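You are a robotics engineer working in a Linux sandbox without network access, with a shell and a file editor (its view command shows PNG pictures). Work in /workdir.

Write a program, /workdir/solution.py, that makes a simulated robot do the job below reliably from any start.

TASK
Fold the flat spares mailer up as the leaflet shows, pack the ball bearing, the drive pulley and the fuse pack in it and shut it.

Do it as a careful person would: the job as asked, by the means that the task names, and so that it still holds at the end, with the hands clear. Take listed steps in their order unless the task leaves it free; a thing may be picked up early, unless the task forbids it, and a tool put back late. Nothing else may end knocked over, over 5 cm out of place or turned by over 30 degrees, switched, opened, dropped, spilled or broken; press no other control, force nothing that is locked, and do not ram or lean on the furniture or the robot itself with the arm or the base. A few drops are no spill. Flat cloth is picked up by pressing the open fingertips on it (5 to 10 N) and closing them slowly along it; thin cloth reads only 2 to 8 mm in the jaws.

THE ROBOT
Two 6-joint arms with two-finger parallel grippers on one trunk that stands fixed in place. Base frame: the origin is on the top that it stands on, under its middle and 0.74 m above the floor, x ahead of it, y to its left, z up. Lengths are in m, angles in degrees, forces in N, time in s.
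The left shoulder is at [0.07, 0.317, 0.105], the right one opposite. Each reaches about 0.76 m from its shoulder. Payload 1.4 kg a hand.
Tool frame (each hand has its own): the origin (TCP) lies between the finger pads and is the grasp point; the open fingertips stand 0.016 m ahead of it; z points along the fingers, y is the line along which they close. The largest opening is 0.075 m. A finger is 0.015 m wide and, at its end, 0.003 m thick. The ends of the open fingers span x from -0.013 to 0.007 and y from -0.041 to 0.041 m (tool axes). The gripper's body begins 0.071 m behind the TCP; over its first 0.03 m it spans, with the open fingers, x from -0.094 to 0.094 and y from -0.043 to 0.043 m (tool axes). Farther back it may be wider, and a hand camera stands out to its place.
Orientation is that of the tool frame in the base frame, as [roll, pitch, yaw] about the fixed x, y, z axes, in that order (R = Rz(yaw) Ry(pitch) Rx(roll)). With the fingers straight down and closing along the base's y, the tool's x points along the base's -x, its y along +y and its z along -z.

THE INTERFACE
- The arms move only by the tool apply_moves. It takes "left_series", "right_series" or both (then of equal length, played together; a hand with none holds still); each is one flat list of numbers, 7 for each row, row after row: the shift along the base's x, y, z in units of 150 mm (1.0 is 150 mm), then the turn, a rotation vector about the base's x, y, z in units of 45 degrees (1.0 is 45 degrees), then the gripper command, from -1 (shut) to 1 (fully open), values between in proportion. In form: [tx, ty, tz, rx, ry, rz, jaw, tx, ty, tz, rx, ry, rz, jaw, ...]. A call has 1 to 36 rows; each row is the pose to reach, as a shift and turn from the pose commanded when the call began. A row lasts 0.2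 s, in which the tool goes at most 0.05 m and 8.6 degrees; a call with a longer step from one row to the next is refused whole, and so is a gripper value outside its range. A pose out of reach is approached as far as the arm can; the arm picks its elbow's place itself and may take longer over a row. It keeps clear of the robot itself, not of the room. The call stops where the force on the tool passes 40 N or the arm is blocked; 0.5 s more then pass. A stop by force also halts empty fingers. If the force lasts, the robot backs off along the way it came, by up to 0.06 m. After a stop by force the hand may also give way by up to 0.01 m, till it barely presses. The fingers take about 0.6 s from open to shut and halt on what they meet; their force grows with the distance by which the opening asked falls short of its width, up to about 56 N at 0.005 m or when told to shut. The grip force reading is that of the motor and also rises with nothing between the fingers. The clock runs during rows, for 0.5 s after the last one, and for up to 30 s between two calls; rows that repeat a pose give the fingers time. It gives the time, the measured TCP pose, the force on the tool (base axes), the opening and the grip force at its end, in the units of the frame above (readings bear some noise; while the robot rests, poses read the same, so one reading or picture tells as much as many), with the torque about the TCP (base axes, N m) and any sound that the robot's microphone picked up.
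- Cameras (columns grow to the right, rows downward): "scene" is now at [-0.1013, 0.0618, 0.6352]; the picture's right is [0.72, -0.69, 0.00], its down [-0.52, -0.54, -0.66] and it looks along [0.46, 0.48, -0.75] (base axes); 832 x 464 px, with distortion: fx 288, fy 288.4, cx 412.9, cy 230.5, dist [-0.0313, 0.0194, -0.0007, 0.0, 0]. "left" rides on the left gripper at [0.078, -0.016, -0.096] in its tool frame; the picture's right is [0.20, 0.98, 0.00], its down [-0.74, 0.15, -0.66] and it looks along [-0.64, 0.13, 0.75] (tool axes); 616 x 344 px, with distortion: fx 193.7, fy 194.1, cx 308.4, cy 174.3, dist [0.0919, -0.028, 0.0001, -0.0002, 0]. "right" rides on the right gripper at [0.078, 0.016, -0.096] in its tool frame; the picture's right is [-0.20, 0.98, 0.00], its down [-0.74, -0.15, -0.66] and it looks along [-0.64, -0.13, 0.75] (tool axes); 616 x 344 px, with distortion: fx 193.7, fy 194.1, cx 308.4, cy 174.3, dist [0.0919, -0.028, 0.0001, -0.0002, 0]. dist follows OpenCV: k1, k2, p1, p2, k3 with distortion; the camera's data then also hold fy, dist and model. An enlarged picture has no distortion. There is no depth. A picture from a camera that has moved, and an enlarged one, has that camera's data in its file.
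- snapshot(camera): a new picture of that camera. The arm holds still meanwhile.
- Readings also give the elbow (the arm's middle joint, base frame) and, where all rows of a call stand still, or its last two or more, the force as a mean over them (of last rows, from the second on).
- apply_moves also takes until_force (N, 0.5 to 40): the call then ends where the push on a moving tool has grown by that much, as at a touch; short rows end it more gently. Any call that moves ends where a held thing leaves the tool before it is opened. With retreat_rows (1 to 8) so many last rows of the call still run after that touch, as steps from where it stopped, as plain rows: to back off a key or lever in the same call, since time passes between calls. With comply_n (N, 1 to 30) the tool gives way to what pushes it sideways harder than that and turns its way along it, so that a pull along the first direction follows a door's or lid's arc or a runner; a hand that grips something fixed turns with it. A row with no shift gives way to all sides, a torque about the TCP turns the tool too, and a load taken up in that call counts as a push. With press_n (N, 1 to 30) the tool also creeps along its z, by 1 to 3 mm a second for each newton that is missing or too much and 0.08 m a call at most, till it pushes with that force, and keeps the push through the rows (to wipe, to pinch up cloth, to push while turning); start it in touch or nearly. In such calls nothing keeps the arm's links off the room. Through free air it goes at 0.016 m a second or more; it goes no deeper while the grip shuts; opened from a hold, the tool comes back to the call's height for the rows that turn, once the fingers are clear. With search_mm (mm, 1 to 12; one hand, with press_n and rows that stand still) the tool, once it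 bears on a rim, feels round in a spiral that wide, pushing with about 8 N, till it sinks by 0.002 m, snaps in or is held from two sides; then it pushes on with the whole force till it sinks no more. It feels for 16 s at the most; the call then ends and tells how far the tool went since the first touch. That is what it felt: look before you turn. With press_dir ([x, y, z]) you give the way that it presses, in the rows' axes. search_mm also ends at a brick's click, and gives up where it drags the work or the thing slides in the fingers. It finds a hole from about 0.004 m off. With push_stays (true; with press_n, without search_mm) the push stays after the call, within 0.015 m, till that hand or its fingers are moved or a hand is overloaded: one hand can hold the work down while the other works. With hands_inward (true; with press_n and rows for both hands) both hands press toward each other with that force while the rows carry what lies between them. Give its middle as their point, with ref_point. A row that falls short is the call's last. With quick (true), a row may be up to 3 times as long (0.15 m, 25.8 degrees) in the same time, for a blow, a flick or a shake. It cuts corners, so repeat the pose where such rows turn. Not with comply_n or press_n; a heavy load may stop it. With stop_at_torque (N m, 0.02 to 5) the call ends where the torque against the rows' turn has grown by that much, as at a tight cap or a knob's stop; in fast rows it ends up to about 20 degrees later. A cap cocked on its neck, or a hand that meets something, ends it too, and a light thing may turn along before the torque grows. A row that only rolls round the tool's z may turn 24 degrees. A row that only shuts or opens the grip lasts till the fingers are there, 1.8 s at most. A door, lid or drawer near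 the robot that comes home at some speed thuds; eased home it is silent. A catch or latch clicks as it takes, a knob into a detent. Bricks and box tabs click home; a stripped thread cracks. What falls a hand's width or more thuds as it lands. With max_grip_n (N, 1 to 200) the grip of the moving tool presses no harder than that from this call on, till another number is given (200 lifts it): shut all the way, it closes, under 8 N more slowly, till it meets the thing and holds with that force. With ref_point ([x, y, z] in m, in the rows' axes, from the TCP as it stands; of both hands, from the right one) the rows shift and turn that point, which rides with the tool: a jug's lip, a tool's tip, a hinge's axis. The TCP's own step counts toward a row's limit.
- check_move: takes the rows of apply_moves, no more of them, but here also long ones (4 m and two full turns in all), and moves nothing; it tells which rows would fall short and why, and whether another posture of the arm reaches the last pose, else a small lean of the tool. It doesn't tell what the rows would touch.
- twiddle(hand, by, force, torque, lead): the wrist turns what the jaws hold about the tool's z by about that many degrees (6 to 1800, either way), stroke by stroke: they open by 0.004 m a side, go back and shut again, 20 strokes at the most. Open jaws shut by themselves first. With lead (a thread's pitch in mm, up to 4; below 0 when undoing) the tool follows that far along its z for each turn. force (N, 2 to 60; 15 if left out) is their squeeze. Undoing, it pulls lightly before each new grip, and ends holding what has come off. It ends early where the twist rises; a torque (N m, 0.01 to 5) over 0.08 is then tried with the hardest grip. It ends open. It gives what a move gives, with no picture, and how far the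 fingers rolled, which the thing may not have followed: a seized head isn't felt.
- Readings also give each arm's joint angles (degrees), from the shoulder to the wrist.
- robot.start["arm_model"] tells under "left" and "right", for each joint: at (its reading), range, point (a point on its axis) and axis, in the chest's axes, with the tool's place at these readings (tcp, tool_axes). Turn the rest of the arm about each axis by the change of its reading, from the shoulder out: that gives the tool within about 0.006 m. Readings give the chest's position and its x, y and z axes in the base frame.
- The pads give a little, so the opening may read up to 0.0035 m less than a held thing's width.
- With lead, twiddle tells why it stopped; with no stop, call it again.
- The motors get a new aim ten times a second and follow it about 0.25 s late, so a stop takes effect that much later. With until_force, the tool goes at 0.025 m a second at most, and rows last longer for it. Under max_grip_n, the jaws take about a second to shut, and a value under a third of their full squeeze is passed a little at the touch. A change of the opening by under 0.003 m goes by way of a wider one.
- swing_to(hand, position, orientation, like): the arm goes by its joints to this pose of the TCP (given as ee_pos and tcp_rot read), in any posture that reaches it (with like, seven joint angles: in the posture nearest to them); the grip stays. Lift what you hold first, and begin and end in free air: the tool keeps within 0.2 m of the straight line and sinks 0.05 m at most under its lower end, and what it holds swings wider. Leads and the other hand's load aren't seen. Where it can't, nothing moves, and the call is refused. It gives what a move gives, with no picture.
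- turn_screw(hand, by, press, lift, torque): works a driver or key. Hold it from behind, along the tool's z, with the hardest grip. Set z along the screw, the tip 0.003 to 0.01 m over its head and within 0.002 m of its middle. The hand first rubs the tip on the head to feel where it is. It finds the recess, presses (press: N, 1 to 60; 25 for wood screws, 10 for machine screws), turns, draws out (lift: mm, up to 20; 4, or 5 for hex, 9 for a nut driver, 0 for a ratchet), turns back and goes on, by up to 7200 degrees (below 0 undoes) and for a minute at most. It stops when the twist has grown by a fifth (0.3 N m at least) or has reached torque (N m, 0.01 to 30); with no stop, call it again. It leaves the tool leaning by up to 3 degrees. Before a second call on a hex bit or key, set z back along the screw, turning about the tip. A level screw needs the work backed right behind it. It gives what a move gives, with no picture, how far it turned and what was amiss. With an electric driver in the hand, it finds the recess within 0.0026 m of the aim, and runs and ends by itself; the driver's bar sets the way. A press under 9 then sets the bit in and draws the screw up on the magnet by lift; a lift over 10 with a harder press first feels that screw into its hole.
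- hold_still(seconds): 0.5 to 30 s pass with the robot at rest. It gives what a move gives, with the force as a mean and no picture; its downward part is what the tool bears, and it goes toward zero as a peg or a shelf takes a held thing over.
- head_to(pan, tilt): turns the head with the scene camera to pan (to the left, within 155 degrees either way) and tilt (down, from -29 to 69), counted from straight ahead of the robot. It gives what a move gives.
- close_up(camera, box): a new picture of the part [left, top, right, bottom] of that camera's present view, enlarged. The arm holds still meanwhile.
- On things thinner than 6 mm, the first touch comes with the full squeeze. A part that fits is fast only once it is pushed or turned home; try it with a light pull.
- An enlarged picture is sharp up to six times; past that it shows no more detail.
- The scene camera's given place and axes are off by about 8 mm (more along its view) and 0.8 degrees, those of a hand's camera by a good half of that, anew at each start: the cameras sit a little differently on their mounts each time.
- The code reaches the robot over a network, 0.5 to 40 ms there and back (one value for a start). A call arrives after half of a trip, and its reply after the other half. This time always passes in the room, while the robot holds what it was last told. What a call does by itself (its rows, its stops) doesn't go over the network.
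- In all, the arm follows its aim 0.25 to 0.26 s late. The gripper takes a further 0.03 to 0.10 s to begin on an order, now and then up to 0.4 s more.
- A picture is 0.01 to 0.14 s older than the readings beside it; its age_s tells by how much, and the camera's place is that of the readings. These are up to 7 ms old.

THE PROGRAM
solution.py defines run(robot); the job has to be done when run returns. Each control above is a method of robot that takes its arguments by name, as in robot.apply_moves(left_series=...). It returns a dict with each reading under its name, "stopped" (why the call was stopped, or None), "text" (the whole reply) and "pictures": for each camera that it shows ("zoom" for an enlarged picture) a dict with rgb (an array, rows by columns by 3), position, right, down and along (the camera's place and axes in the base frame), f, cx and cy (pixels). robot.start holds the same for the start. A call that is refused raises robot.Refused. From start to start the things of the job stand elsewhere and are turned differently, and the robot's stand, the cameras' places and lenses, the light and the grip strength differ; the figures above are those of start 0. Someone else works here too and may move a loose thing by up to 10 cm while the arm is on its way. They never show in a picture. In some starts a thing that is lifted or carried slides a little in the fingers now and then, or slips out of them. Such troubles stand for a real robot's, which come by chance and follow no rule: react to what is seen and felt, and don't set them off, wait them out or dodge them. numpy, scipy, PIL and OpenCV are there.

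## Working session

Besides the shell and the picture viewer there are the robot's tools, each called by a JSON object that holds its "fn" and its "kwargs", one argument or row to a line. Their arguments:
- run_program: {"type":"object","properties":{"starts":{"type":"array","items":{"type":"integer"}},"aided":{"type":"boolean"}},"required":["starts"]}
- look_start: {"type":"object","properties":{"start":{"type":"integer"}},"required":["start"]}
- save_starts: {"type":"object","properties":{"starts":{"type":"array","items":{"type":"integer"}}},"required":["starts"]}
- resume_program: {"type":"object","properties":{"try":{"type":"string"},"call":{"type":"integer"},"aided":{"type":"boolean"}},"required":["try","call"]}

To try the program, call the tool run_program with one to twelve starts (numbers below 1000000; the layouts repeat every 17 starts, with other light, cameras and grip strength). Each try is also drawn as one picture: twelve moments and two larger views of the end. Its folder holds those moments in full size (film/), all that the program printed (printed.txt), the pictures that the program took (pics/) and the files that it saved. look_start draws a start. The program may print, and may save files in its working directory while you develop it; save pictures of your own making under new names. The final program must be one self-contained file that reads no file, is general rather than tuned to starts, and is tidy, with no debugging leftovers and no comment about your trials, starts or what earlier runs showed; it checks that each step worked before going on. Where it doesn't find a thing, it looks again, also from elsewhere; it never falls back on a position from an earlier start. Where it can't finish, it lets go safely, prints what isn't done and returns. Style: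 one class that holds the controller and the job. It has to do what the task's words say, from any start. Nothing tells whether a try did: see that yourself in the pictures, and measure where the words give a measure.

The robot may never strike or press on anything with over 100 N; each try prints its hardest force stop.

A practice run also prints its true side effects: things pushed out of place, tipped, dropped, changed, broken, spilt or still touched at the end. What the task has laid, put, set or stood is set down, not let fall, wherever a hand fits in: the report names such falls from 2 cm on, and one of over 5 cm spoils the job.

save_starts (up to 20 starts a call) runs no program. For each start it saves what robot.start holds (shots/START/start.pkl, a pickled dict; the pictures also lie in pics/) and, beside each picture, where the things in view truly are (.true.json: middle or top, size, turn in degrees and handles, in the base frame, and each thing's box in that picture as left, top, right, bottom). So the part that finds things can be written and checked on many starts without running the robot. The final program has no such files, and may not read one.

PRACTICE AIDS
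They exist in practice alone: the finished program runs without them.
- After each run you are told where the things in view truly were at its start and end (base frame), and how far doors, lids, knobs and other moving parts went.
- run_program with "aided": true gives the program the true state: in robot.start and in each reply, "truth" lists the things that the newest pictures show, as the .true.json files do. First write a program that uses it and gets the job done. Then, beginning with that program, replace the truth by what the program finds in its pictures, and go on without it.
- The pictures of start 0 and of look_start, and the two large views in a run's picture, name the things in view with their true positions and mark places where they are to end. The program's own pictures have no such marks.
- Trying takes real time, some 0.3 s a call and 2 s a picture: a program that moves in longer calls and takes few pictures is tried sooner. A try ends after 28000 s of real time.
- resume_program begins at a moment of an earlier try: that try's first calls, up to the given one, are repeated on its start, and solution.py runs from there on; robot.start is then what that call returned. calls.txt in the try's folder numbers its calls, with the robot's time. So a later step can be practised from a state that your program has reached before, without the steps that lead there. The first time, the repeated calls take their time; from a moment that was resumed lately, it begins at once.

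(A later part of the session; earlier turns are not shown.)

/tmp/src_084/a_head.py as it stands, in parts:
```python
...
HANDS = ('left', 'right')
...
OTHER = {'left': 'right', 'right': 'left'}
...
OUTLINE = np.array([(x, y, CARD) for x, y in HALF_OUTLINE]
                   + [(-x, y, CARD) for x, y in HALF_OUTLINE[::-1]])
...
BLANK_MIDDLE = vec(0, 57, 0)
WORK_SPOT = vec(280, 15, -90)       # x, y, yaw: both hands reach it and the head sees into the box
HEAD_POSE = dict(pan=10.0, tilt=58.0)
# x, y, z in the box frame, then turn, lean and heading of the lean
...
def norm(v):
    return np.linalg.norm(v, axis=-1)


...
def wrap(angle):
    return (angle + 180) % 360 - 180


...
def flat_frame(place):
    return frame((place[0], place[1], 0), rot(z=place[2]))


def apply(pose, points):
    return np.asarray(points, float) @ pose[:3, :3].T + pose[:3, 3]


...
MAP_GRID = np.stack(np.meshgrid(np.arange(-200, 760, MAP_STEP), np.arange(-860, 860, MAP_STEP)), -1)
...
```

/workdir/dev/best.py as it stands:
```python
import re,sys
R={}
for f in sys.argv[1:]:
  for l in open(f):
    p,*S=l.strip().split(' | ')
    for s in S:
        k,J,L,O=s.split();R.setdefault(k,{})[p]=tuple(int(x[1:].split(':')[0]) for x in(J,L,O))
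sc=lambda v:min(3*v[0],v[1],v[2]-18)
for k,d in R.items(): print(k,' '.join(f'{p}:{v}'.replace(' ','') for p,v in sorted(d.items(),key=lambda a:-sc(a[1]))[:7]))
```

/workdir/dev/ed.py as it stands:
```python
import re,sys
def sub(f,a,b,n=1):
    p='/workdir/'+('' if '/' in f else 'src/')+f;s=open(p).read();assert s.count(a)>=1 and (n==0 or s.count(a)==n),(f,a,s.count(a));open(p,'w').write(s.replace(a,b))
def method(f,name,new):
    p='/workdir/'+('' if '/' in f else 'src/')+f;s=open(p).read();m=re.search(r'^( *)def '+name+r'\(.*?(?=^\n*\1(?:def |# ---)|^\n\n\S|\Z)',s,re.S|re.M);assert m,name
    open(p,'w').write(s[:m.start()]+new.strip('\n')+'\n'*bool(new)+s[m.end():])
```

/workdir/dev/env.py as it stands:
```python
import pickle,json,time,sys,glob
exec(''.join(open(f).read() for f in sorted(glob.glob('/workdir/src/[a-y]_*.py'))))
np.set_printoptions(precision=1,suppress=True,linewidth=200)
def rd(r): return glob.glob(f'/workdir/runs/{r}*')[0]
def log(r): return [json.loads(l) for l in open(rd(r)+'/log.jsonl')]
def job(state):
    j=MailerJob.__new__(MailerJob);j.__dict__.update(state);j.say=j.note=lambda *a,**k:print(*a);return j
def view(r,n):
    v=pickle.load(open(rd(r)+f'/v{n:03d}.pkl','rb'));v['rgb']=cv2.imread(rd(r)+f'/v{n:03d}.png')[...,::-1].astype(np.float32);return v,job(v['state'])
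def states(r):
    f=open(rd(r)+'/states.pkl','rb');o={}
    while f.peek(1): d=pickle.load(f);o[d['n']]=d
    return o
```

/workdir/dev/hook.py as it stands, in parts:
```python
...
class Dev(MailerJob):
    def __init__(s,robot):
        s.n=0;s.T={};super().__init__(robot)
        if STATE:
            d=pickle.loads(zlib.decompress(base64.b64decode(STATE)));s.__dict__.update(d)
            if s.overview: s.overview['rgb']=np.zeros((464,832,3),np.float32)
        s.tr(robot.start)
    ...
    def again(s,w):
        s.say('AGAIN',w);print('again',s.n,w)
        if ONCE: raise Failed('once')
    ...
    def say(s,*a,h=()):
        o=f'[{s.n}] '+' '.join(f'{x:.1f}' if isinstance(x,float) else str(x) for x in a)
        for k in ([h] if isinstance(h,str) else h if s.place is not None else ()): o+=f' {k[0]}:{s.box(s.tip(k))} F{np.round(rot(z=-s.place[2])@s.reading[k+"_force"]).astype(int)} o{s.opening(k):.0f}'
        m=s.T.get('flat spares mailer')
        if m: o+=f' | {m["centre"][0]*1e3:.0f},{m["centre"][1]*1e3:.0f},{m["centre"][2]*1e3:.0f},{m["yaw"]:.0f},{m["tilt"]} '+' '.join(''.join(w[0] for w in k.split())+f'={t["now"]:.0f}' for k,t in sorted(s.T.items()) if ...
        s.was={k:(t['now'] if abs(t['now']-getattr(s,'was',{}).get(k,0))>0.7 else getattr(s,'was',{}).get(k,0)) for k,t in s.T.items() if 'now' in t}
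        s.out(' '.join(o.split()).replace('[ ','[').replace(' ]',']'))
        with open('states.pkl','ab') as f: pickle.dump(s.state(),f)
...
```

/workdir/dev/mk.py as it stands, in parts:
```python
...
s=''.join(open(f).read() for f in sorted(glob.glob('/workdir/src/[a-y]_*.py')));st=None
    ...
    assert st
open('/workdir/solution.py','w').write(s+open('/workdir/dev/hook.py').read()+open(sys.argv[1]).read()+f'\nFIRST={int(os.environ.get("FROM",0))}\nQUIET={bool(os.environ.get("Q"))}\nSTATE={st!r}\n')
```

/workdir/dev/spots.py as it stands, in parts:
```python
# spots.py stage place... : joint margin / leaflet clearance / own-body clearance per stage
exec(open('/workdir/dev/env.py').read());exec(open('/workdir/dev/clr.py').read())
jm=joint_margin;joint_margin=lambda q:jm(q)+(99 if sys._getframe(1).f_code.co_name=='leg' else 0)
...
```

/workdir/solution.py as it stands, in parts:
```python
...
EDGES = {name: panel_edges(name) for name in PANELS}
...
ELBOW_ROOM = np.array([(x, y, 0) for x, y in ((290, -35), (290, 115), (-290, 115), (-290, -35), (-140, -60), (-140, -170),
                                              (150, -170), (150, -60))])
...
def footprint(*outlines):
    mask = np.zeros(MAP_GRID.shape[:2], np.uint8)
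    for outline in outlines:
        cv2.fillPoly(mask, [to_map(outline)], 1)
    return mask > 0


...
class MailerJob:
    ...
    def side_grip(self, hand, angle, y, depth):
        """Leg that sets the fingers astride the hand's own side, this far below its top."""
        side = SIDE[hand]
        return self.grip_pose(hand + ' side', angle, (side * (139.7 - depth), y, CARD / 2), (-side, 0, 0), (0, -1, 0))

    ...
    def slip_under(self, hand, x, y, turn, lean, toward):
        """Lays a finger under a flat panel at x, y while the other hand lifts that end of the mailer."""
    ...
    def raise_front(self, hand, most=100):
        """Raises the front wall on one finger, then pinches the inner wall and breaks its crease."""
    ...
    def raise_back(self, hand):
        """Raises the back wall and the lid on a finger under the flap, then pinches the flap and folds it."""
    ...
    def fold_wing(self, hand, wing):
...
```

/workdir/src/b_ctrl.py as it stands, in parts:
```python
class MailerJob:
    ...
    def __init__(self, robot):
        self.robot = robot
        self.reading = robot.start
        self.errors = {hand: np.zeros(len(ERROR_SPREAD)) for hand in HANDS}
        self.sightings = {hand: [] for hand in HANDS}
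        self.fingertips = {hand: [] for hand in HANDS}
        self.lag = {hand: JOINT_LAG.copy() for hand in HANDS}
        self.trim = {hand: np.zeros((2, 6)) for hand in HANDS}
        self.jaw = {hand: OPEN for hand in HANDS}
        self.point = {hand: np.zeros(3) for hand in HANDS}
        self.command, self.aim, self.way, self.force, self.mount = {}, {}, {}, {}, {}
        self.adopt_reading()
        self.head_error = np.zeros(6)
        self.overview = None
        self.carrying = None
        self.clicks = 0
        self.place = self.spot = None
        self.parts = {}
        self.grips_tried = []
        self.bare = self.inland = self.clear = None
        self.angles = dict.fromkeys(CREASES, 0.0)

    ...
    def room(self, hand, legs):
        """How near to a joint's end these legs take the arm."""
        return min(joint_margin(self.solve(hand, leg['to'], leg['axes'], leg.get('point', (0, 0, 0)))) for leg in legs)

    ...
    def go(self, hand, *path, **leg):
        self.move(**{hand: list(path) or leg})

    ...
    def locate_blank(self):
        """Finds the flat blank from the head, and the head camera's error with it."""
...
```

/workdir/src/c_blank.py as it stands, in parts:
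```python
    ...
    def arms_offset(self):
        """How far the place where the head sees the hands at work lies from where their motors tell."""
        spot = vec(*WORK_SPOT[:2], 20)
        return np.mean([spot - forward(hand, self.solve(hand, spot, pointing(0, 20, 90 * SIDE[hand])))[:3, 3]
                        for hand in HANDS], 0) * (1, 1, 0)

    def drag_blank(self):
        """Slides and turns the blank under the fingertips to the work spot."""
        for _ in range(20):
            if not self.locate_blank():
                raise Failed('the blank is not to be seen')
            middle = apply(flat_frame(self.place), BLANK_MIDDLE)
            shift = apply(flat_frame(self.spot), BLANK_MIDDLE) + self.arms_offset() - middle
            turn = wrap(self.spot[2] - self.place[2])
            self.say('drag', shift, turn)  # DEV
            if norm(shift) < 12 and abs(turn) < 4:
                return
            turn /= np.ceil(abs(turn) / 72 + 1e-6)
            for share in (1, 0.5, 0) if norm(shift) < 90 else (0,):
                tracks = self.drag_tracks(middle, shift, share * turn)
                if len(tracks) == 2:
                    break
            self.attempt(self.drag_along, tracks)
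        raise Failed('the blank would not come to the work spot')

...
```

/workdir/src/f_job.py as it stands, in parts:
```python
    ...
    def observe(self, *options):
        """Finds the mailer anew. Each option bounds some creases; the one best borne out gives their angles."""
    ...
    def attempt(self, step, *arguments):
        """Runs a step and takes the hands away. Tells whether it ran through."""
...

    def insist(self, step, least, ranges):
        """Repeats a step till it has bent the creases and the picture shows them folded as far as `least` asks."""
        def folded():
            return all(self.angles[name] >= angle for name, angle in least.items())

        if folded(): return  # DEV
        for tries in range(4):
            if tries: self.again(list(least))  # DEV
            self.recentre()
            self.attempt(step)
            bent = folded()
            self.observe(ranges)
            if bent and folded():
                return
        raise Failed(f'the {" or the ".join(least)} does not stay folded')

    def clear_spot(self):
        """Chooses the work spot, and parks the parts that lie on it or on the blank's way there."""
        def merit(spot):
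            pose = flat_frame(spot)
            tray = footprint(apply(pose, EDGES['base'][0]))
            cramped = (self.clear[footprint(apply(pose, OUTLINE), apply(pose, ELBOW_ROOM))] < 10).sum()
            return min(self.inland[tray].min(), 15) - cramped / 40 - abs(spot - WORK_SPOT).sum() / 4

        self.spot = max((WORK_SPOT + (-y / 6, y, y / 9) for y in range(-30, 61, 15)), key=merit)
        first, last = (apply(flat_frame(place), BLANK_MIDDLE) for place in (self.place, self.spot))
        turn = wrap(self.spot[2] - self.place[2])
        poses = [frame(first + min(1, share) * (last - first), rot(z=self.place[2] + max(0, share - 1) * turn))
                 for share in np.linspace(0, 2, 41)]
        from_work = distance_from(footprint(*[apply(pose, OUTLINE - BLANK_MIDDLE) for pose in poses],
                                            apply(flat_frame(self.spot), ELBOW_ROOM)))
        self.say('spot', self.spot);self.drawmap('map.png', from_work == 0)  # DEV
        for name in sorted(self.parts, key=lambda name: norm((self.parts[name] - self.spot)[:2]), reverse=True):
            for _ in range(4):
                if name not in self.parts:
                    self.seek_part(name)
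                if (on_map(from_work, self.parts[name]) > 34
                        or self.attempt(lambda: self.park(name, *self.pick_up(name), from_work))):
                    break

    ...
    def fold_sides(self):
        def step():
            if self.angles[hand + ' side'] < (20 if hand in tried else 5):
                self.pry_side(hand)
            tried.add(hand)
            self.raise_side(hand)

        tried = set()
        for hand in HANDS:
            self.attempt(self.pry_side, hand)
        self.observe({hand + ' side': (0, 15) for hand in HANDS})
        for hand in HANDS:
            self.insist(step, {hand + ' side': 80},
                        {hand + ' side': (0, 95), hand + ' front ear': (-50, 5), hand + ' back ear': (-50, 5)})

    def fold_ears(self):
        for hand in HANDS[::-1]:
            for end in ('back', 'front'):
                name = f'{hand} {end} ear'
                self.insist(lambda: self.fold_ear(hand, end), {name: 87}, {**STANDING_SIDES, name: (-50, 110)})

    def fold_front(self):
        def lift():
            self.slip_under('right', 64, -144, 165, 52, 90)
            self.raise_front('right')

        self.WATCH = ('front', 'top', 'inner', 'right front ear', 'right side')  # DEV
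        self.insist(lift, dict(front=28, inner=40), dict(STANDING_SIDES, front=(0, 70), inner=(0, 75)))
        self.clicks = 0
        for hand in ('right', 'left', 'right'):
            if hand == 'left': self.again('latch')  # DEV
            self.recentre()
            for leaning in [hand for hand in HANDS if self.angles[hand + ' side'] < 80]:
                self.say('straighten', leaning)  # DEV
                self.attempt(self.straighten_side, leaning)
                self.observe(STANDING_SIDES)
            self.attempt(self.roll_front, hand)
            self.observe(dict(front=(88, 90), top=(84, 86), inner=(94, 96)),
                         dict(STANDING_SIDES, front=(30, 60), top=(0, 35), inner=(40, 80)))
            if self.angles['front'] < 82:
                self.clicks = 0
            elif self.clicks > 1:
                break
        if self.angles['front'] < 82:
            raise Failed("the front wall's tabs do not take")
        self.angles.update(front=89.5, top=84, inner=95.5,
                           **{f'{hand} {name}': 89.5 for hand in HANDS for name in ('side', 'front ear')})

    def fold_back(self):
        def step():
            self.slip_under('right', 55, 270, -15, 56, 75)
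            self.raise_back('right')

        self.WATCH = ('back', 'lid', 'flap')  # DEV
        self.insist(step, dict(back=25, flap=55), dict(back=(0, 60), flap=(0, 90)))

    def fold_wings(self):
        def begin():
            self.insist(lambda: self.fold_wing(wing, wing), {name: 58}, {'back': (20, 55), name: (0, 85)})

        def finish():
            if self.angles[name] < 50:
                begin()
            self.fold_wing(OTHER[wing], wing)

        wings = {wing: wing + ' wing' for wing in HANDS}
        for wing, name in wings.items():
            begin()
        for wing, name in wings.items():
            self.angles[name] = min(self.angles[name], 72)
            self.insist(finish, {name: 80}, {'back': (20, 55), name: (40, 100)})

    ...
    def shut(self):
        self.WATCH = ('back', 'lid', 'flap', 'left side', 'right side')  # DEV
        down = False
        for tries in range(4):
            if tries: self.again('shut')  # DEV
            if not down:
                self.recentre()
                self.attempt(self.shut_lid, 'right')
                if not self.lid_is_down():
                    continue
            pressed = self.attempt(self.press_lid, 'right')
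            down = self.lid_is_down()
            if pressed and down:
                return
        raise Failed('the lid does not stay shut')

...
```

View /tmp/l10.png

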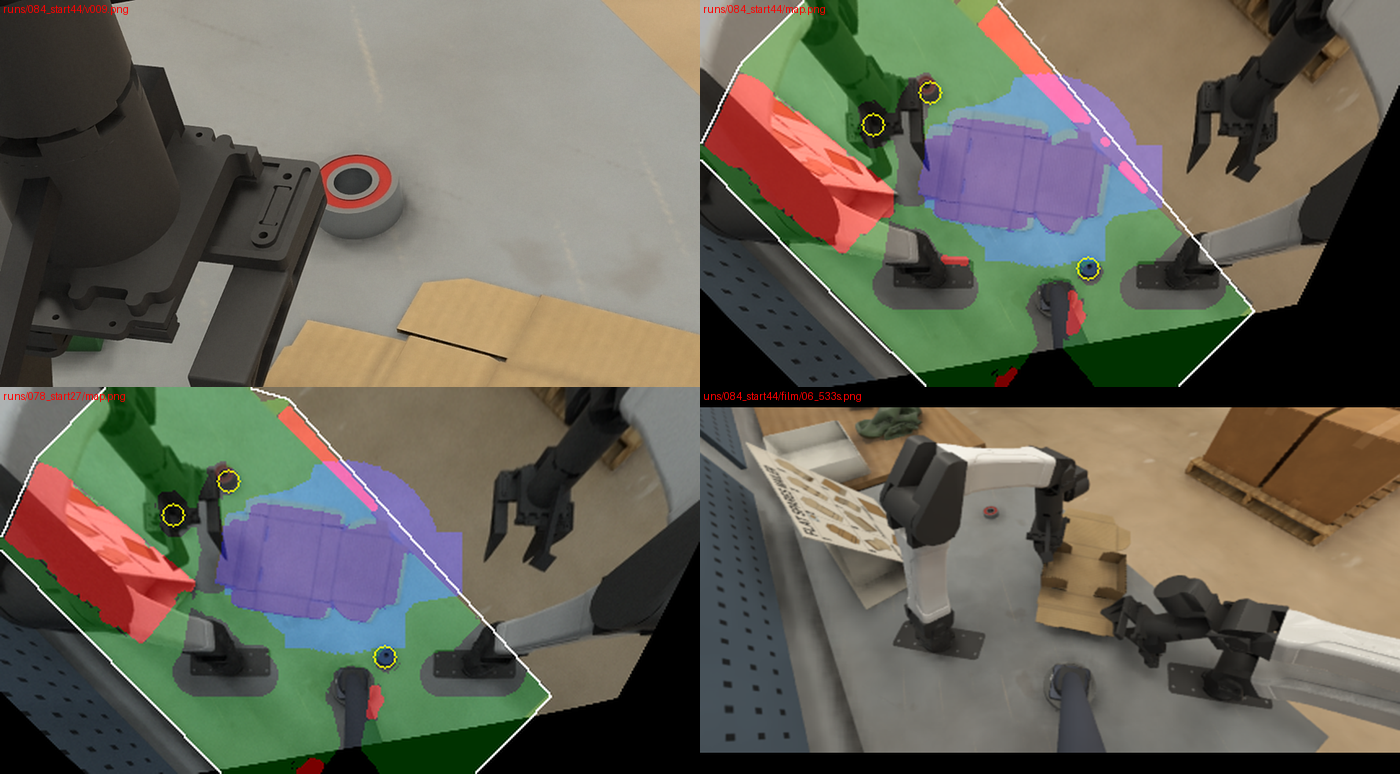

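```bash
cd /workdir; P=$(python3 -c "print(' '.join(f'{x},{y},{a}' for x in (230,245,260) for y in (115,130,145) for a in (-92,-96,-100)))")
Q=$(python3 -c "print(' '.join(f'{x},{y},{a}' for x in (200,215,230) for y in (80,95,110) for a in (-84,-80,-77)))")
time (python3 dev/spots.py calib,pry,sideL,sideR $P > /tmp/spotsD.txt & python3 dev/spots.py earbR,earbL,backL $Q > /tmp/spotsE.txt; wait); python3 dev/best.py /tmp/spotsD.txt /tmp/spotsE.txt; grep -E "^(245,130,-96|245,115,-92|245,130,-100)" /tmp/spotsD.txt; grep -E "^(215,95,-80|230,110,-80)" /tmp/spotsE.txt; grep -h "drag \|recentre" runs/084_start{5,13,14,28}/say.txt | cut -c1-50 | tr '\n' ' '
```

```text
calib 245,115,-92:(4,12,23) 260,115,-92:(4,4,32) 245,115,-96:(1,4,25) 260,115,-96:(1,4,34) 260,130,-92:(1,4,26) 230,115,-96:(2,4,17) 245,130,-92:(1,16,16)
pry 245,145,-96:(12,34,43) 245,130,-92:(12,27,41) 260,130,-92:(12,23,45) 260,145,-92:(10,23,45) 245,145,-100:(12,20,45) 260,145,-96:(11,20,45) 245,130,-96:(12,19,45)
sideL 260,130,-96:(8,19,38) 260,145,-96:(6,20,38) 260,145,-92:(8,23,35) 260,130,-92:(9,23,34) 245,130,-96:(8,19,33) 245,145,-96:(6,34,32) 260,115,-92:(11,12,35)
sideR 230,130,-92:(12,27,45) 245,145,-96:(12,34,45) 230,145,-96:(12,34,39) 230,145,-100:(12,20,43) 245,130,-92:(12,20,45) 245,145,-100:(12,20,45) 260,145,-96:(12,20,45)
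earbR 200,80,-84:(12,10,27) 215,95,-80:(12,9,25) 230,95,-80:(10,6,34) 215,95,-84:(12,6,23) 200,95,-84:(12,15,22) 215,80,-77:(8,4,22) 215,80,-84:(12,3,38)
earbL 200,80,-77:(12,33,45) 200,95,-80:(12,38,45) 200,95,-77:(12,48,45) 200,110,-80:(12,53,45) 200,110,-77:(12,63,45) 215,80,-77:(12,33,45) 215,95,-80:(12,38,45)
backL 215,80,-80:(8,19,45) 215,80,-77:(6,26,45) 230,80,-77:(9,16,45) 230,95,-77:(6,16,45) 200,80,-80:(5,20,45) 200,80,-77:(3,28,45) 215,80,-84:(5,9,45)
245,115,-92 | calib J4:calibra:l:6 L12:calibra:card O23:calibra:l | pry J12:holddow:r:4 L12:holddow:card O44:holddow:l | sideL J10:rest:l:4 L12:holddow:card O25:rest:l | sideR J12:raisesi:r:4 L12:holddow:card O45:rest:r
245,130,-96 | calib J-2:calibra:l:6 L19:calibra:card O18:calibra:l | pry J12:holddow:r:4 L19:holddow:card O45:rest:r | sideL J8:rest:l:4 L19:holddow:card O33:rest:l | sideR J12:raisesi:r:4 L19:holddow:card O45:rest:r
245,130,-100 | calib J-6:calibra:l:6 L5:calibra:card O24:calibra:l | pry J12:holddow:r:4 L5:holddow:card O45:rest:r | sideL J6:rest:l:4 L5:holddow:card O36:rest:l | sideR J12:raisesi:r:4 L5:holddow:card O45:rest:r
215,95,-80 | earbR J12:pinchfo:r:4 L9:pinchfo:r O25:foldear:l | earbL J12:foldear:r:4 L38:foldear:card O45:rest:r | backL J-4:raiseba:l:6 L22:slipund:l O45:rest:r
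230,110,-80 | earbR J8:pinchfo:r:4 L6:pinchfo:r O19:foldear:l | earbL J9:pinchfo:l:6 L48:foldear:card O45:rest:r | backL J-13:raiseba:l:6 L7:slipund:l O45:rest:r
[58] drag [176.4 -274. 0.] 171.9 | 223,298,2,98,0 [69] drag [52.9 -166.7 0.] -139.2 | 325,138,2,49,0 [84] drag [7.2 -6.7 0.] -138.9 | 374,-13,2,48,0 [96] drag [-5.2 -6.5 0.] -98.0 | 341,-30,2,8,0 [108] drag [-14.4 17. 0.] -68.1 | 318,-47,2,-22,0 [120] drag [20.2 -8.5 0.] -9.3 | 268,25,2,-81,0 [132] drag [-6.5 -8.2 0.] -3.7 | 291,25,2,-87,0 [160] drag [-10.6 -7.3 0.] -3.7 | 291,25,2,-87,0 [169] drag [-3.2 -4.3 0.] -2.3 | 283,22,2,-88,0 [59] drag [168.8 -218.5 0.] 175.2 | 223,242,2,95,0 [77] drag [37.4 -56.3 0.] -179.0 | 355,69,2,89,0 [86] drag [7.1 -5.6 0.] -130.2 | 368,-27,2,40,0 [98] drag [-34.1 -1.1 0.] -92.3 | 369,-49,2,3,0 [107] drag [-11. 14.7 0.] -72.8 | 325,-62,2,-17,0 [119] drag [6.9 -7.5 0.] -49.2 | 289,-22,2,-41,0 [131] drag [16.6 -17.2 0.] -12.3 | 278,17,2,-78,0 [141] drag [5.1 -0.5 0.] -2.3 | 290,9,2,-88,0 [169] drag [-6.9 0.7 0.] -2.3 | 290,9,2,-88,0 [324] recentre [-15.6 7.5 -2.4] | 299,5,2,-88,0 [57] drag [121.3 -300.4 0.] -160.1 | 269,290,2,70, [68] drag [27.8 -46.3 0.] -137.1 | 345,20,2,47,0 [86] drag [10.4 -17.6 0.] -97.3 | 327,-41,2,7,0 [98] drag [-18.8 6.7 0.] -65.2 | 321,-54,2,-25,0 [110] drag [26. -3.9 0.] -11.1 | 269,6,2,-79,0 [122] drag [-3.6 -9.8 0.] -2.9 | 296,12,2,-87,0 [150] drag [-17.2 -11.1 0.] -3.0 | 296,12,2,-87,0 [162] drag [-0.7 0.9 0.] -0.3 | 279,1,2,-90,0 [58] drag [42.7 -71.6 0.] -139.5 | 339,46,2,49,0 [76] drag [-1.3 9.7 0.] -87.8 | 332,-50,2,-2,0 llw [85] drag [-5.4 -11.9 0.] -60.5 | 306,-17,2,-30,0 [97] drag [4.2 -13.4 0.] -13.1 | 282,24,2,-77,0 [107] drag [1.2 -7.8 0.] -1.7 | 285,22,2,-89,0 [135] drag [-5. -9.3 0.] -1.7 | 285,22,2,-89,0 [318] recentre [-11.2 -1.4 -6.4] |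 291,16,2,-84,0  
real	0m29.169s
user	0m50.120s
sys	0m0.116s
```

```bash
cd /workdir; cp -r src /tmp/src_085; python3 - <<'E'
exec(open('/workdir/dev/ed.py').read())
sub('a_head.py',"""HEAD_POSE = dict(""","""# Where something stands at the far right of that spot, each step has its own to get past it.
TIGHT_SPOTS = {'blank': (247, 114, -91), 'right back ear': (222, 95, -80), 'right front ear': (260, 80, -81),
               'left back ear': (240, 70, -81), 'left front ear': (240, 70, -81), 'front': (255, 88, -74),
               'back': (222, 80, -78), 'wings up': (175, 20, -90), 'wings over': (190, 60, -82), 'tray': (220, 30, -82)}
HEAD_POSE = dict(""")
sub('b_ctrl.py',"self.place = self.spot = None","self.place = self.tight_side = None")
sub('c_blank.py','''    def drag_blank(self):''','''    def spot(self, step):
        """Where the mailer is to lie for a step."""
        if self.tight_side == 'left':
            x, y, yaw = TIGHT_SPOTS[' '.join(OTHER.get(word, word) for word in step.split())]
            return self.arms_offset() + (x, -y, -180 - yaw)
        return self.arms_offset() + (TIGHT_SPOTS[step] if self.tight_side else WORK_SPOT)

    def drag_blank(self):''')
sub('c_blank.py',"""        for _ in range(20):
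            if not self.locate_blank():""","""        goal = self.spot('blank')
        for tries in range(20):
            if not self.locate_blank():""")
sub('c_blank.py',"apply(flat_frame(self.spot), BLANK_MIDDLE) + self.arms_offset() - middle","apply(flat_frame(goal), BLANK_MIDDLE) - middle")
sub('c_blank.py',"turn = wrap(self.spot[2] - self.place[2])","turn = wrap(goal[2] - self.place[2])")
sub('c_blank.py',"if norm(shift) < 12 and abs(turn) < 4:","if max(norm(shift) / 3, abs(turn)) < (2 if self.tight_side and tries < 6 else 4):")
method('f_job.py','recentre','''    def slide_tray(self, hands, goal):
        """Pinches a standing side and slides the mailer to a place by it."""
        def grip(hand, depth):
            return self.side_grip(hand, 88, -10, depth)

        hand = max(hands, key=lambda hand: self.room(hand, [grip(hand, -25)]))
        self.go(hand, dict(grip(hand, -25), jaw=36, point=(0, 0, 0), swing=True), grip(hand, 20), dict(jaw=0, rows=5))
        self.place = goal
        self.go(hand, dict(grip(hand, 20), speed=40), dict(rows=2), dict(jaw=25, rows=3), grip(hand, -25))

    def recentre(self, step):
        """Brings the mailer to its spot for a step, unless it lies near enough."""
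        goal, standing = self.spot(step), [hand for hand in HANDS if self.angles[hand + ' side'] > 60]
        for _ in range(2):
            if norm((goal - self.place) / ((8, 10, 3) if self.tight_side else (16, 28, 8))) < 1:
                return
            self.say('recentre', goal - self.place)  # DEV
            if not standing:
                return self.drag_blank()
            self.attempt(self.slide_tray, standing, goal)
            self.observe()
''')
sub('f_job.py','def insist(self, step, least, ranges):','def insist(self, spot, step, least, ranges):')
sub('f_job.py',"""            self.recentre()
            self.attempt(step)""","""            self.recentre(spot)
            self.attempt(step)""")
sub('f_job.py','''        """Chooses the work spot, and parks the parts that lie on it or on the blank's way there."""
        def merit(spot):
            pose = flat_frame(spot)
            tray = footprint(apply(pose, EDGES['base'][0]))
            cramped = (self.clear[footprint(apply(pose, OUTLINE), apply(pose, ELBOW_ROOM))] < 10).sum()
            return min(self.inland[tray].min(), 15) - cramped / 40 - abs(spot - WORK_SPOT).sum() / 4

        self.spot = max((WORK_SPOT + (-y / 6, y, y / 9) for y in range(-30, 61, 15)), key=merit)
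        first, last = (apply(flat_frame(place), BLANK_MIDDLE) for place in (self.place, self.spot))
        turn = wrap(self.spot[2] - self.place[2])
''','''        """Sees what room there is for the work, and parks the parts that lie there or on the blank's way."""
        in_the_way = MAP_GRID[(self.clear < 0) & (self.inland > 50) & (norm(MAP_GRID - WORK_SPOT[:2]) < 200)]
        if len(in_the_way) > 150:
            self.tight_side = 'left' if in_the_way[:, 1].mean() > 0 else 'right'
        goal = self.spot('blank')
        first, last = (apply(flat_frame(place), BLANK_MIDDLE) for place in (self.place, goal))
        turn = wrap(goal[2] - self.place[2])
''')
sub('f_job.py',"""                                            apply(flat_frame(self.spot), ELBOW_ROOM)))
        self.say('spot', self.spot)""","""                                            *[apply(flat_frame(self.spot(step)), OUTLINE) for step in TIGHT_SPOTS],
                                            apply(flat_frame(goal), ELBOW_ROOM)))
        self.say('spot', goal, len(in_the_way))""")
sub('f_job.py',"norm((self.parts[name] - self.spot)[:2])","norm((self.parts[name] - goal)[:2])")
sub('f_job.py',"self.insist(step, {hand + ' side': 80},","self.insist('blank', step, {hand + ' side': 80},")
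sub('f_job.py',"self.insist(lambda: self.fold_ear","self.insist(name, lambda: self.fold_ear")
sub('f_job.py',"""            self.slip_under('right', 64, -144, 165, 52, 90)
            self.raise_front('right')

""","""            self.slip_under(first, 64, -144, 165, 52, 90)
            self.raise_front(first)

        first = self.tight_side or 'right'
""")
sub('f_job.py',"self.insist(lift, ","self.insist('front', lift, ")
sub('f_job.py',"""        for hand in ('right', 'left', 'right'):
            if hand == 'left': self.again('latch')  # DEV
            self.recentre()
""","""        for tries in range(4):
            if tries: self.again('latch')  # DEV
            self.recentre('front')
""")
sub('f_job.py',"self.attempt(self.roll_front, hand)","self.attempt(self.roll_front, OTHER[first] if tries % 2 and not self.tight_side else first)")
sub('f_job.py',"""            self.slip_under('right', 55, 270, -15, 56, 75)
            self.raise_back('right')

""","""            self.slip_under(hand, 55, 270, -15, 56, 75)
            self.raise_back(hand)

        hand = OTHER.get(self.tight_side, 'right')
""")
sub('f_job.py',"self.insist(step, dict(back=25","self.insist('back', step, dict(back=25")
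sub('f_job.py',"self.insist(lambda: self.fold_wing(wing, wing)","self.insist('wings up', lambda: self.fold_wing(wing, wing)")
sub('f_job.py',"""                begin()
            self.fold_wing(""","""                begin()
                self.recentre('wings over')
            self.fold_wing(""")
sub('f_job.py',"self.insist(finish,","self.insist('wings over', finish,")
sub('f_job.py',"self.recentre()","self.recentre('tray')",2)
sub('f_job.py',"        down = False\n","        hand, down = OTHER.get(self.tight_side, 'right'), False\n")
sub('f_job.py',"self.shut_lid, 'right')","self.shut_lid, hand)")
sub('f_job.py',"self.press_lid, 'right')","self.press_lid, hand)")
sub('dev/hook.py',"s.__dict__.update(d)\n","d.pop('spot',0);s.__dict__.update(d)\n")
sub('dev/env.py',"j.__dict__.update(state);","j.tight_side=None;j.grips_tried=[];j.__dict__.update(state);j.__dict__.pop('spot',0);")
E
grep -n "self.spot\b[^(]" src/*.py; Q=1 python3 dev/mk.py dev/full.py; python3 -c "import ast;ast.parse(open('solution.py').read())"; python3 -m pyflakes solution.py 2>/dev/null | head
```

```text
(no output)
```

{"fn": "run_program", "kwargs": {
  "starts": [12,29,46,63,20,34,36,37,40,44],
  "aided": true
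}}

```text
start 12: the program ran to its end; ended at 1121 s after 527 calls; force stops 0; side effects: none; picture: runs/086_start12/film.png
truly, at the start (base frame, m): flat spares mailer middle [0.16, 0.082, 0.002], turned -65.0 degrees; ball bearing middle [0.043, -0.106, 0.009], turned -71.0 degrees; flat spares mailer inside top [0.162, 0.083, 0.003], turned -65.0 degrees; drive pulley middle [0.002, 0.481, 0.009], turned -38.0 degrees; fuse pack middle [0.145, -0.188, 0.009], turned -38.0 degrees; flat spares mailer lid flap middle [0.399, 0.196, 0.002], turned to 0.0 degrees (shut 90.0, open 0.0); leaflet middle [0.454, -0.246, 0.133], turned -88.0 degrees; flat spares mailer left lid wing middle [0.281, 0.256, 0.002], turned to 0.0 degrees (shut 90.0, open 0.0); flat spares mailer lid middle [0.324, 0.16, 0.002], turned to -0.0 degrees (shut 90.0, open 0.0); flat spares mailer left back ear middle [0.194, 0.226, 0.002], turned to 0.0 degrees (shut 90.0, open 0.0); flat spares mailer right lid wing middle [0.371, 0.066, 0.002], turned to 0.0 degrees (shut 90.0, open 0.0); flat spares mailer back wall middle [0.244, 0.122, 0.002], turned to -0.0 degrees (shut 90.0, open 0.0); parts carton middle [0.487, 0.53, 0.032], turned -90.0 degrees; parts bin middle [0.475, 0.53, 0.038], turned -92.0 degrees; flat spares mailer right side middle [0.21, -0.022, 0.002], turned to 0.0 degrees (shut 90.0, open 0.0); flat spares mailer right back ear middle [0.293, 0.018, 0.002], turned to 0.0 degrees (shut 90.0, open 0.0)
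truly, at the end (base frame, m): flat spares mailer middle [0.216, 0.033, 0.002], turned -81.0 degrees; ball bearing middle [0.19, 0.065, 0.012], turned 89.0 degrees; flat spares mailer inside top [0.218, 0.033, 0.003], turned -81.0 degrees; drive pulley middle [0.205, -0.006, 0.012], turned -170.0 degrees; fuse pack middle [0.145, -0.188, 0.009], turned -38.0 degrees; flat spares mailer left lid wing middle [0.356, 0.144, 0.078], turned to 90.3 degrees (shut 90.0, open 0.0); flat spares mailer left side middle [0.201, 0.123, 0.026], turned to 89.3 degrees (shut 90.0, open 0.0); leaflet middle [0.459, -0.376, 0.133], turned -92.0 degrees; flat spares mailer left back ear middle [0.269, 0.107, 0.026], turned to 92.6 degrees (shut 90.0, open 0.0); flat spares mailer left front ear middle [0.141, 0.084, 0.026], turned to 89.6 degrees (shut 90.0, open 0.0); flat spares mailer right side middle [0.231, -0.057, 0.026], turned to 90.6 degrees (shut 90.0, open 0.0); flat spares mailer back wall middle [0.304, 0.048, 0.015], turned to 33.2 degrees (shut 90.0, open 0.0); flat spares mailer lid middle [0.378, 0.06, 0.062], turned to -1.4 degrees (shut 90.0, open 0.0); flat spares mailer right back ear middle [0.29, -0.02, 0.025], turned to 92.3 degrees (shut 90.0, open 0.0); flat spares mailer lid flap middle [0.426, 0.068, 0.114], turned to 73.7 degrees (shut 90.0, open 0.0); flat spares mailer right lid wing middle [0.385, -0.027, 0.078], turned to 89.3 degrees (shut 90.0, open 0.0)
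truly, parts that move: flat spares mailer lid flap turns from 90 (shut) to 0 (open) degrees: 0 at the start, -3.3 to 125.6 on the way, 73.7 at the end; flat spares mailer left lid wing turns from 90 (shut) to 0 (open) degrees: 0 at the start, 0 to 152 on the way, 90.3 at the end; flat spares mailer lid turns from 90 (shut) to 0 (open) degrees: -0 at the start, -1.4 to 11.7 on the way, -1.4 at the end; flat spares mailer left back ear turns from 90 (shut) to 0 (open) degrees: 0 at the start, -65.2 to 157.1 on the way, 92.6 at the end; flat spares mailer right lid wing turns from 90 (shut) to 0 (open) degrees: 0 at the start, 0 to 150.3 on the way, 89.3 at the end; flat spares mailer back wall turns from 90 (shut) to 0 (open) degrees: -0 at the start, -0.9 to 85.9 on the way, 33.2 at the end; flat spares mailer right side turns from 90 (shut) to 0 (open) degrees: 0 at the start, 0 to 158.2 on the way, 90.6 at the end; flat spares mailer right back ear turns from 90 (shut) to 0 (open) degrees: 0 at the start, -70.1 to 156.8 on the way, 92.3 at the end
A step was cut short: a hand fell short of its path
A step was cut short: the fuse pack is out of reach
A step was cut short: the fuse pack is out of reach
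A step was cut short: the fuse pack is out of reach
A step was cut short: the fuse pack is out of reach
Stopped: the fuse pack would not go into the mailer. Not done: packing the parts, shutting the lid.

start 29: the program ran to its end; ended at 729 s after 314 calls; force stops 1, the hardest at 44 N; side effects: wash tote was pushed out of place; picture: runs/086_start29/film.png
truly, at the start (base frame, m): flat spares mailer middle [0.16, 0.082, 0.002], turned -65.0 degrees; ball bearing middle [0.043, -0.106, 0.009], turned -71.0 degrees; flat spares mailer inside top [0.162, 0.083, 0.003], turned -65.0 degrees; drive pulley middle [0.002, 0.481, 0.009], turned -38.0 degrees; fuse pack middle [0.145, -0.188, 0.009], turned -38.0 degrees; flat spares mailer lid flap middle [0.399, 0.196, 0.002], turned to 0.0 degrees (shut 90.0, open 0.0); leaflet middle [0.454, -0.246, 0.133], turned -88.0 degrees; flat spares mailer left lid wing middle [0.281, 0.256, 0.002], turned to 0.0 degrees (shut 90.0, open 0.0); flat spares mailer lid middle [0.324, 0.16, 0.002], turned to -0.0 degrees (shut 90.0, open 0.0); flat spares mailer left back ear middle [0.194, 0.226, 0.002], turned to 0.0 degrees (shut 90.0, open 0.0); flat spares mailer right lid wing middle [0.371, 0.066, 0.002], turned to 0.0 degrees (shut 90.0, open 0.0); flat spares mailer back wall middle [0.244, 0.122, 0.002], turned to -0.0 degrees (shut 90.0, open 0.0); parts carton middle [0.487, 0.53, 0.032], turned -90.0 degrees; parts bin middle [0.475, 0.53, 0.038], turned -92.0 degrees; flat spares mailer right side middle [0.21, -0.022, 0.002], turned to 0.0 degrees (shut 90.0, open 0.0); flat spares mailer right back ear middle [0.293, 0.018, 0.002], turned to 0.0 degrees (shut 90.0, open 0.0)
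truly, at the end (base frame, m): flat spares mailer middle [0.355, -0.311, 0.003], turned -146.0 degrees; ball bearing middle [0.173, 0.44, 0.009], turned -29.0 degrees; flat spares mailer inside top [0.356, -0.312, 0.005], turned -146.0 degrees; drive pulley middle [0.002, 0.481, 0.009], turned -38.0 degrees; fuse pack middle [0.145, -0.188, 0.009], turned -38.0 degrees; flat spares mailer right front ear middle [0.266, -0.291, 0.03], turned to 88.1 degrees (shut 90.0, open 0.0); flat spares mailer inner wall middle [0.313, -0.247, 0.054], turned to 77.0 degrees (shut 90.0, open 0.0); flat spares mailer right side middle [0.279, -0.362, 0.029], turned to 87.3 degrees (shut 90.0, open 0.0); flat spares mailer wall top middle [0.3, -0.228, 0.045], turned to 34.6 degrees (shut 90.0, open 0.0); flat spares mailer front wall middle [0.308, -0.241, 0.022], turned to 52.2 degrees (shut 90.0, open 0.0); flat spares mailer right back ear middle [0.337, -0.401, 0.03], turned to 92.2 degrees (shut 90.0, open 0.0); flat spares mailer left front ear middle [0.37, -0.221, 0.025], turned to 89.9 degrees (shut 90.0, open 0.0); flat spares mailer left side middle [0.431, -0.259, 0.026], turned to 91.3 degrees (shut 90.0, open 0.0); flat spares mailer back wall middle [0.407, -0.388, 0.003], turned to -0.2 degrees (shut 90.0, open 0.0); flat spares mailer left back ear middle [0.445, -0.328, 0.026], turned to 92.7 degrees (shut 90.0, open 0.0); flat spares mailer right lid wing middle [0.372, -0.522, 0.006], turned to 1.4 degrees (shut 90.0, open 0.0)
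truly, parts that move: flat spares mailer lid flap turns from 90 (shut) to 0 (open) degrees: 0 at the start, 0 to 0.2 on the way, 0.1 at the end; flat spares mailer left lid wing turns from 90 (shut) to 0 (open) degrees: 0 at the start, 0 to 0.2 on the way, 0.2 at the end; flat spares mailer lid turns from 90 (shut) to 0 (open) degrees: -0 at the start, -0.1 to 0.2 on the way, -0 at the end; flat spares mailer left back ear turns from 90 (shut) to 0 (open) degrees: 0 at the start, -58.7 to 157.4 on the way, 92.7 at the end; flat spares mailer right lid wing turns from 90 (shut) to 0 (open) degrees: 0 at the start, 0 to 1.4 on the way, 1.4 at the end; flat spares mailer back wall turns from 90 (shut) to 0 (open) degrees: -0 at the start, -0.6 to 3.6 on the way, -0.2 at the end; flat spares mailer right side turns from 90 (shut) to 0 (open) degrees: 0 at the start, 0 to 151.2 on the way, 87.3 at the end; flat spares mailer right back ear turns from 90 (shut) to 0 (open) degrees: 0 at the start, -46.3 to 156.5 on the way, 92.2 at the end
A step was cut short: stopped in row 4 (left hand): the force on the tool passed its limit at 44 N (the readings are from after the stop); the commanded pose is now the measured one
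Stopped: the mailer is not to be made out. Not done: the front wall, the back wall and the flap, the wings, packing the parts, shutting the lid.

start 46: the program ran to its end; ended at 159 s after 131 calls; force stops 0; side effects: none; picture: runs/086_start46/film.png
truly, at the start (base frame, m): flat spares mailer middle [0.16, 0.082, 0.002], turned -65.0 degrees; ball bearing middle [0.043, -0.106, 0.009], turned -71.0 degrees; flat spares mailer inside top [0.162, 0.083, 0.003], turned -65.0 degrees; drive pulley middle [0.002, 0.481, 0.009], turned -38.0 degrees; fuse pack middle [0.145, -0.188, 0.009], turned -38.0 degrees; flat spares mailer lid flap middle [0.399, 0.196, 0.002], turned to 0.0 degrees (shut 90.0, open 0.0); leaflet middle [0.454, -0.246, 0.133], turned -88.0 degrees; flat spares mailer left lid wing middle [0.281, 0.256, 0.002], turned to 0.0 degrees (shut 90.0, open 0.0); flat spares mailer lid middle [0.324, 0.16, 0.002], turned to -0.0 degrees (shut 90.0, open 0.0); flat spares mailer left back ear middle [0.194, 0.226, 0.002], turned to 0.0 degrees (shut 90.0, open 0.0); flat spares mailer right lid wing middle [0.371, 0.066, 0.002], turned to 0.0 degrees (shut 90.0, open 0.0); flat spares mailer back wall middle [0.244, 0.122, 0.002], turned to -0.0 degrees (shut 90.0, open 0.0); parts carton middle [0.487, 0.53, 0.032], turned -90.0 degrees; parts bin middle [0.475, 0.53, 0.038], turned -92.0 degrees; flat spares mailer right side middle [0.21, -0.022, 0.002], turned to 0.0 degrees (shut 90.0, open 0.0); flat spares mailer right back ear middle [0.293, 0.018, 0.002], turned to 0.0 degrees (shut 90.0, open 0.0)
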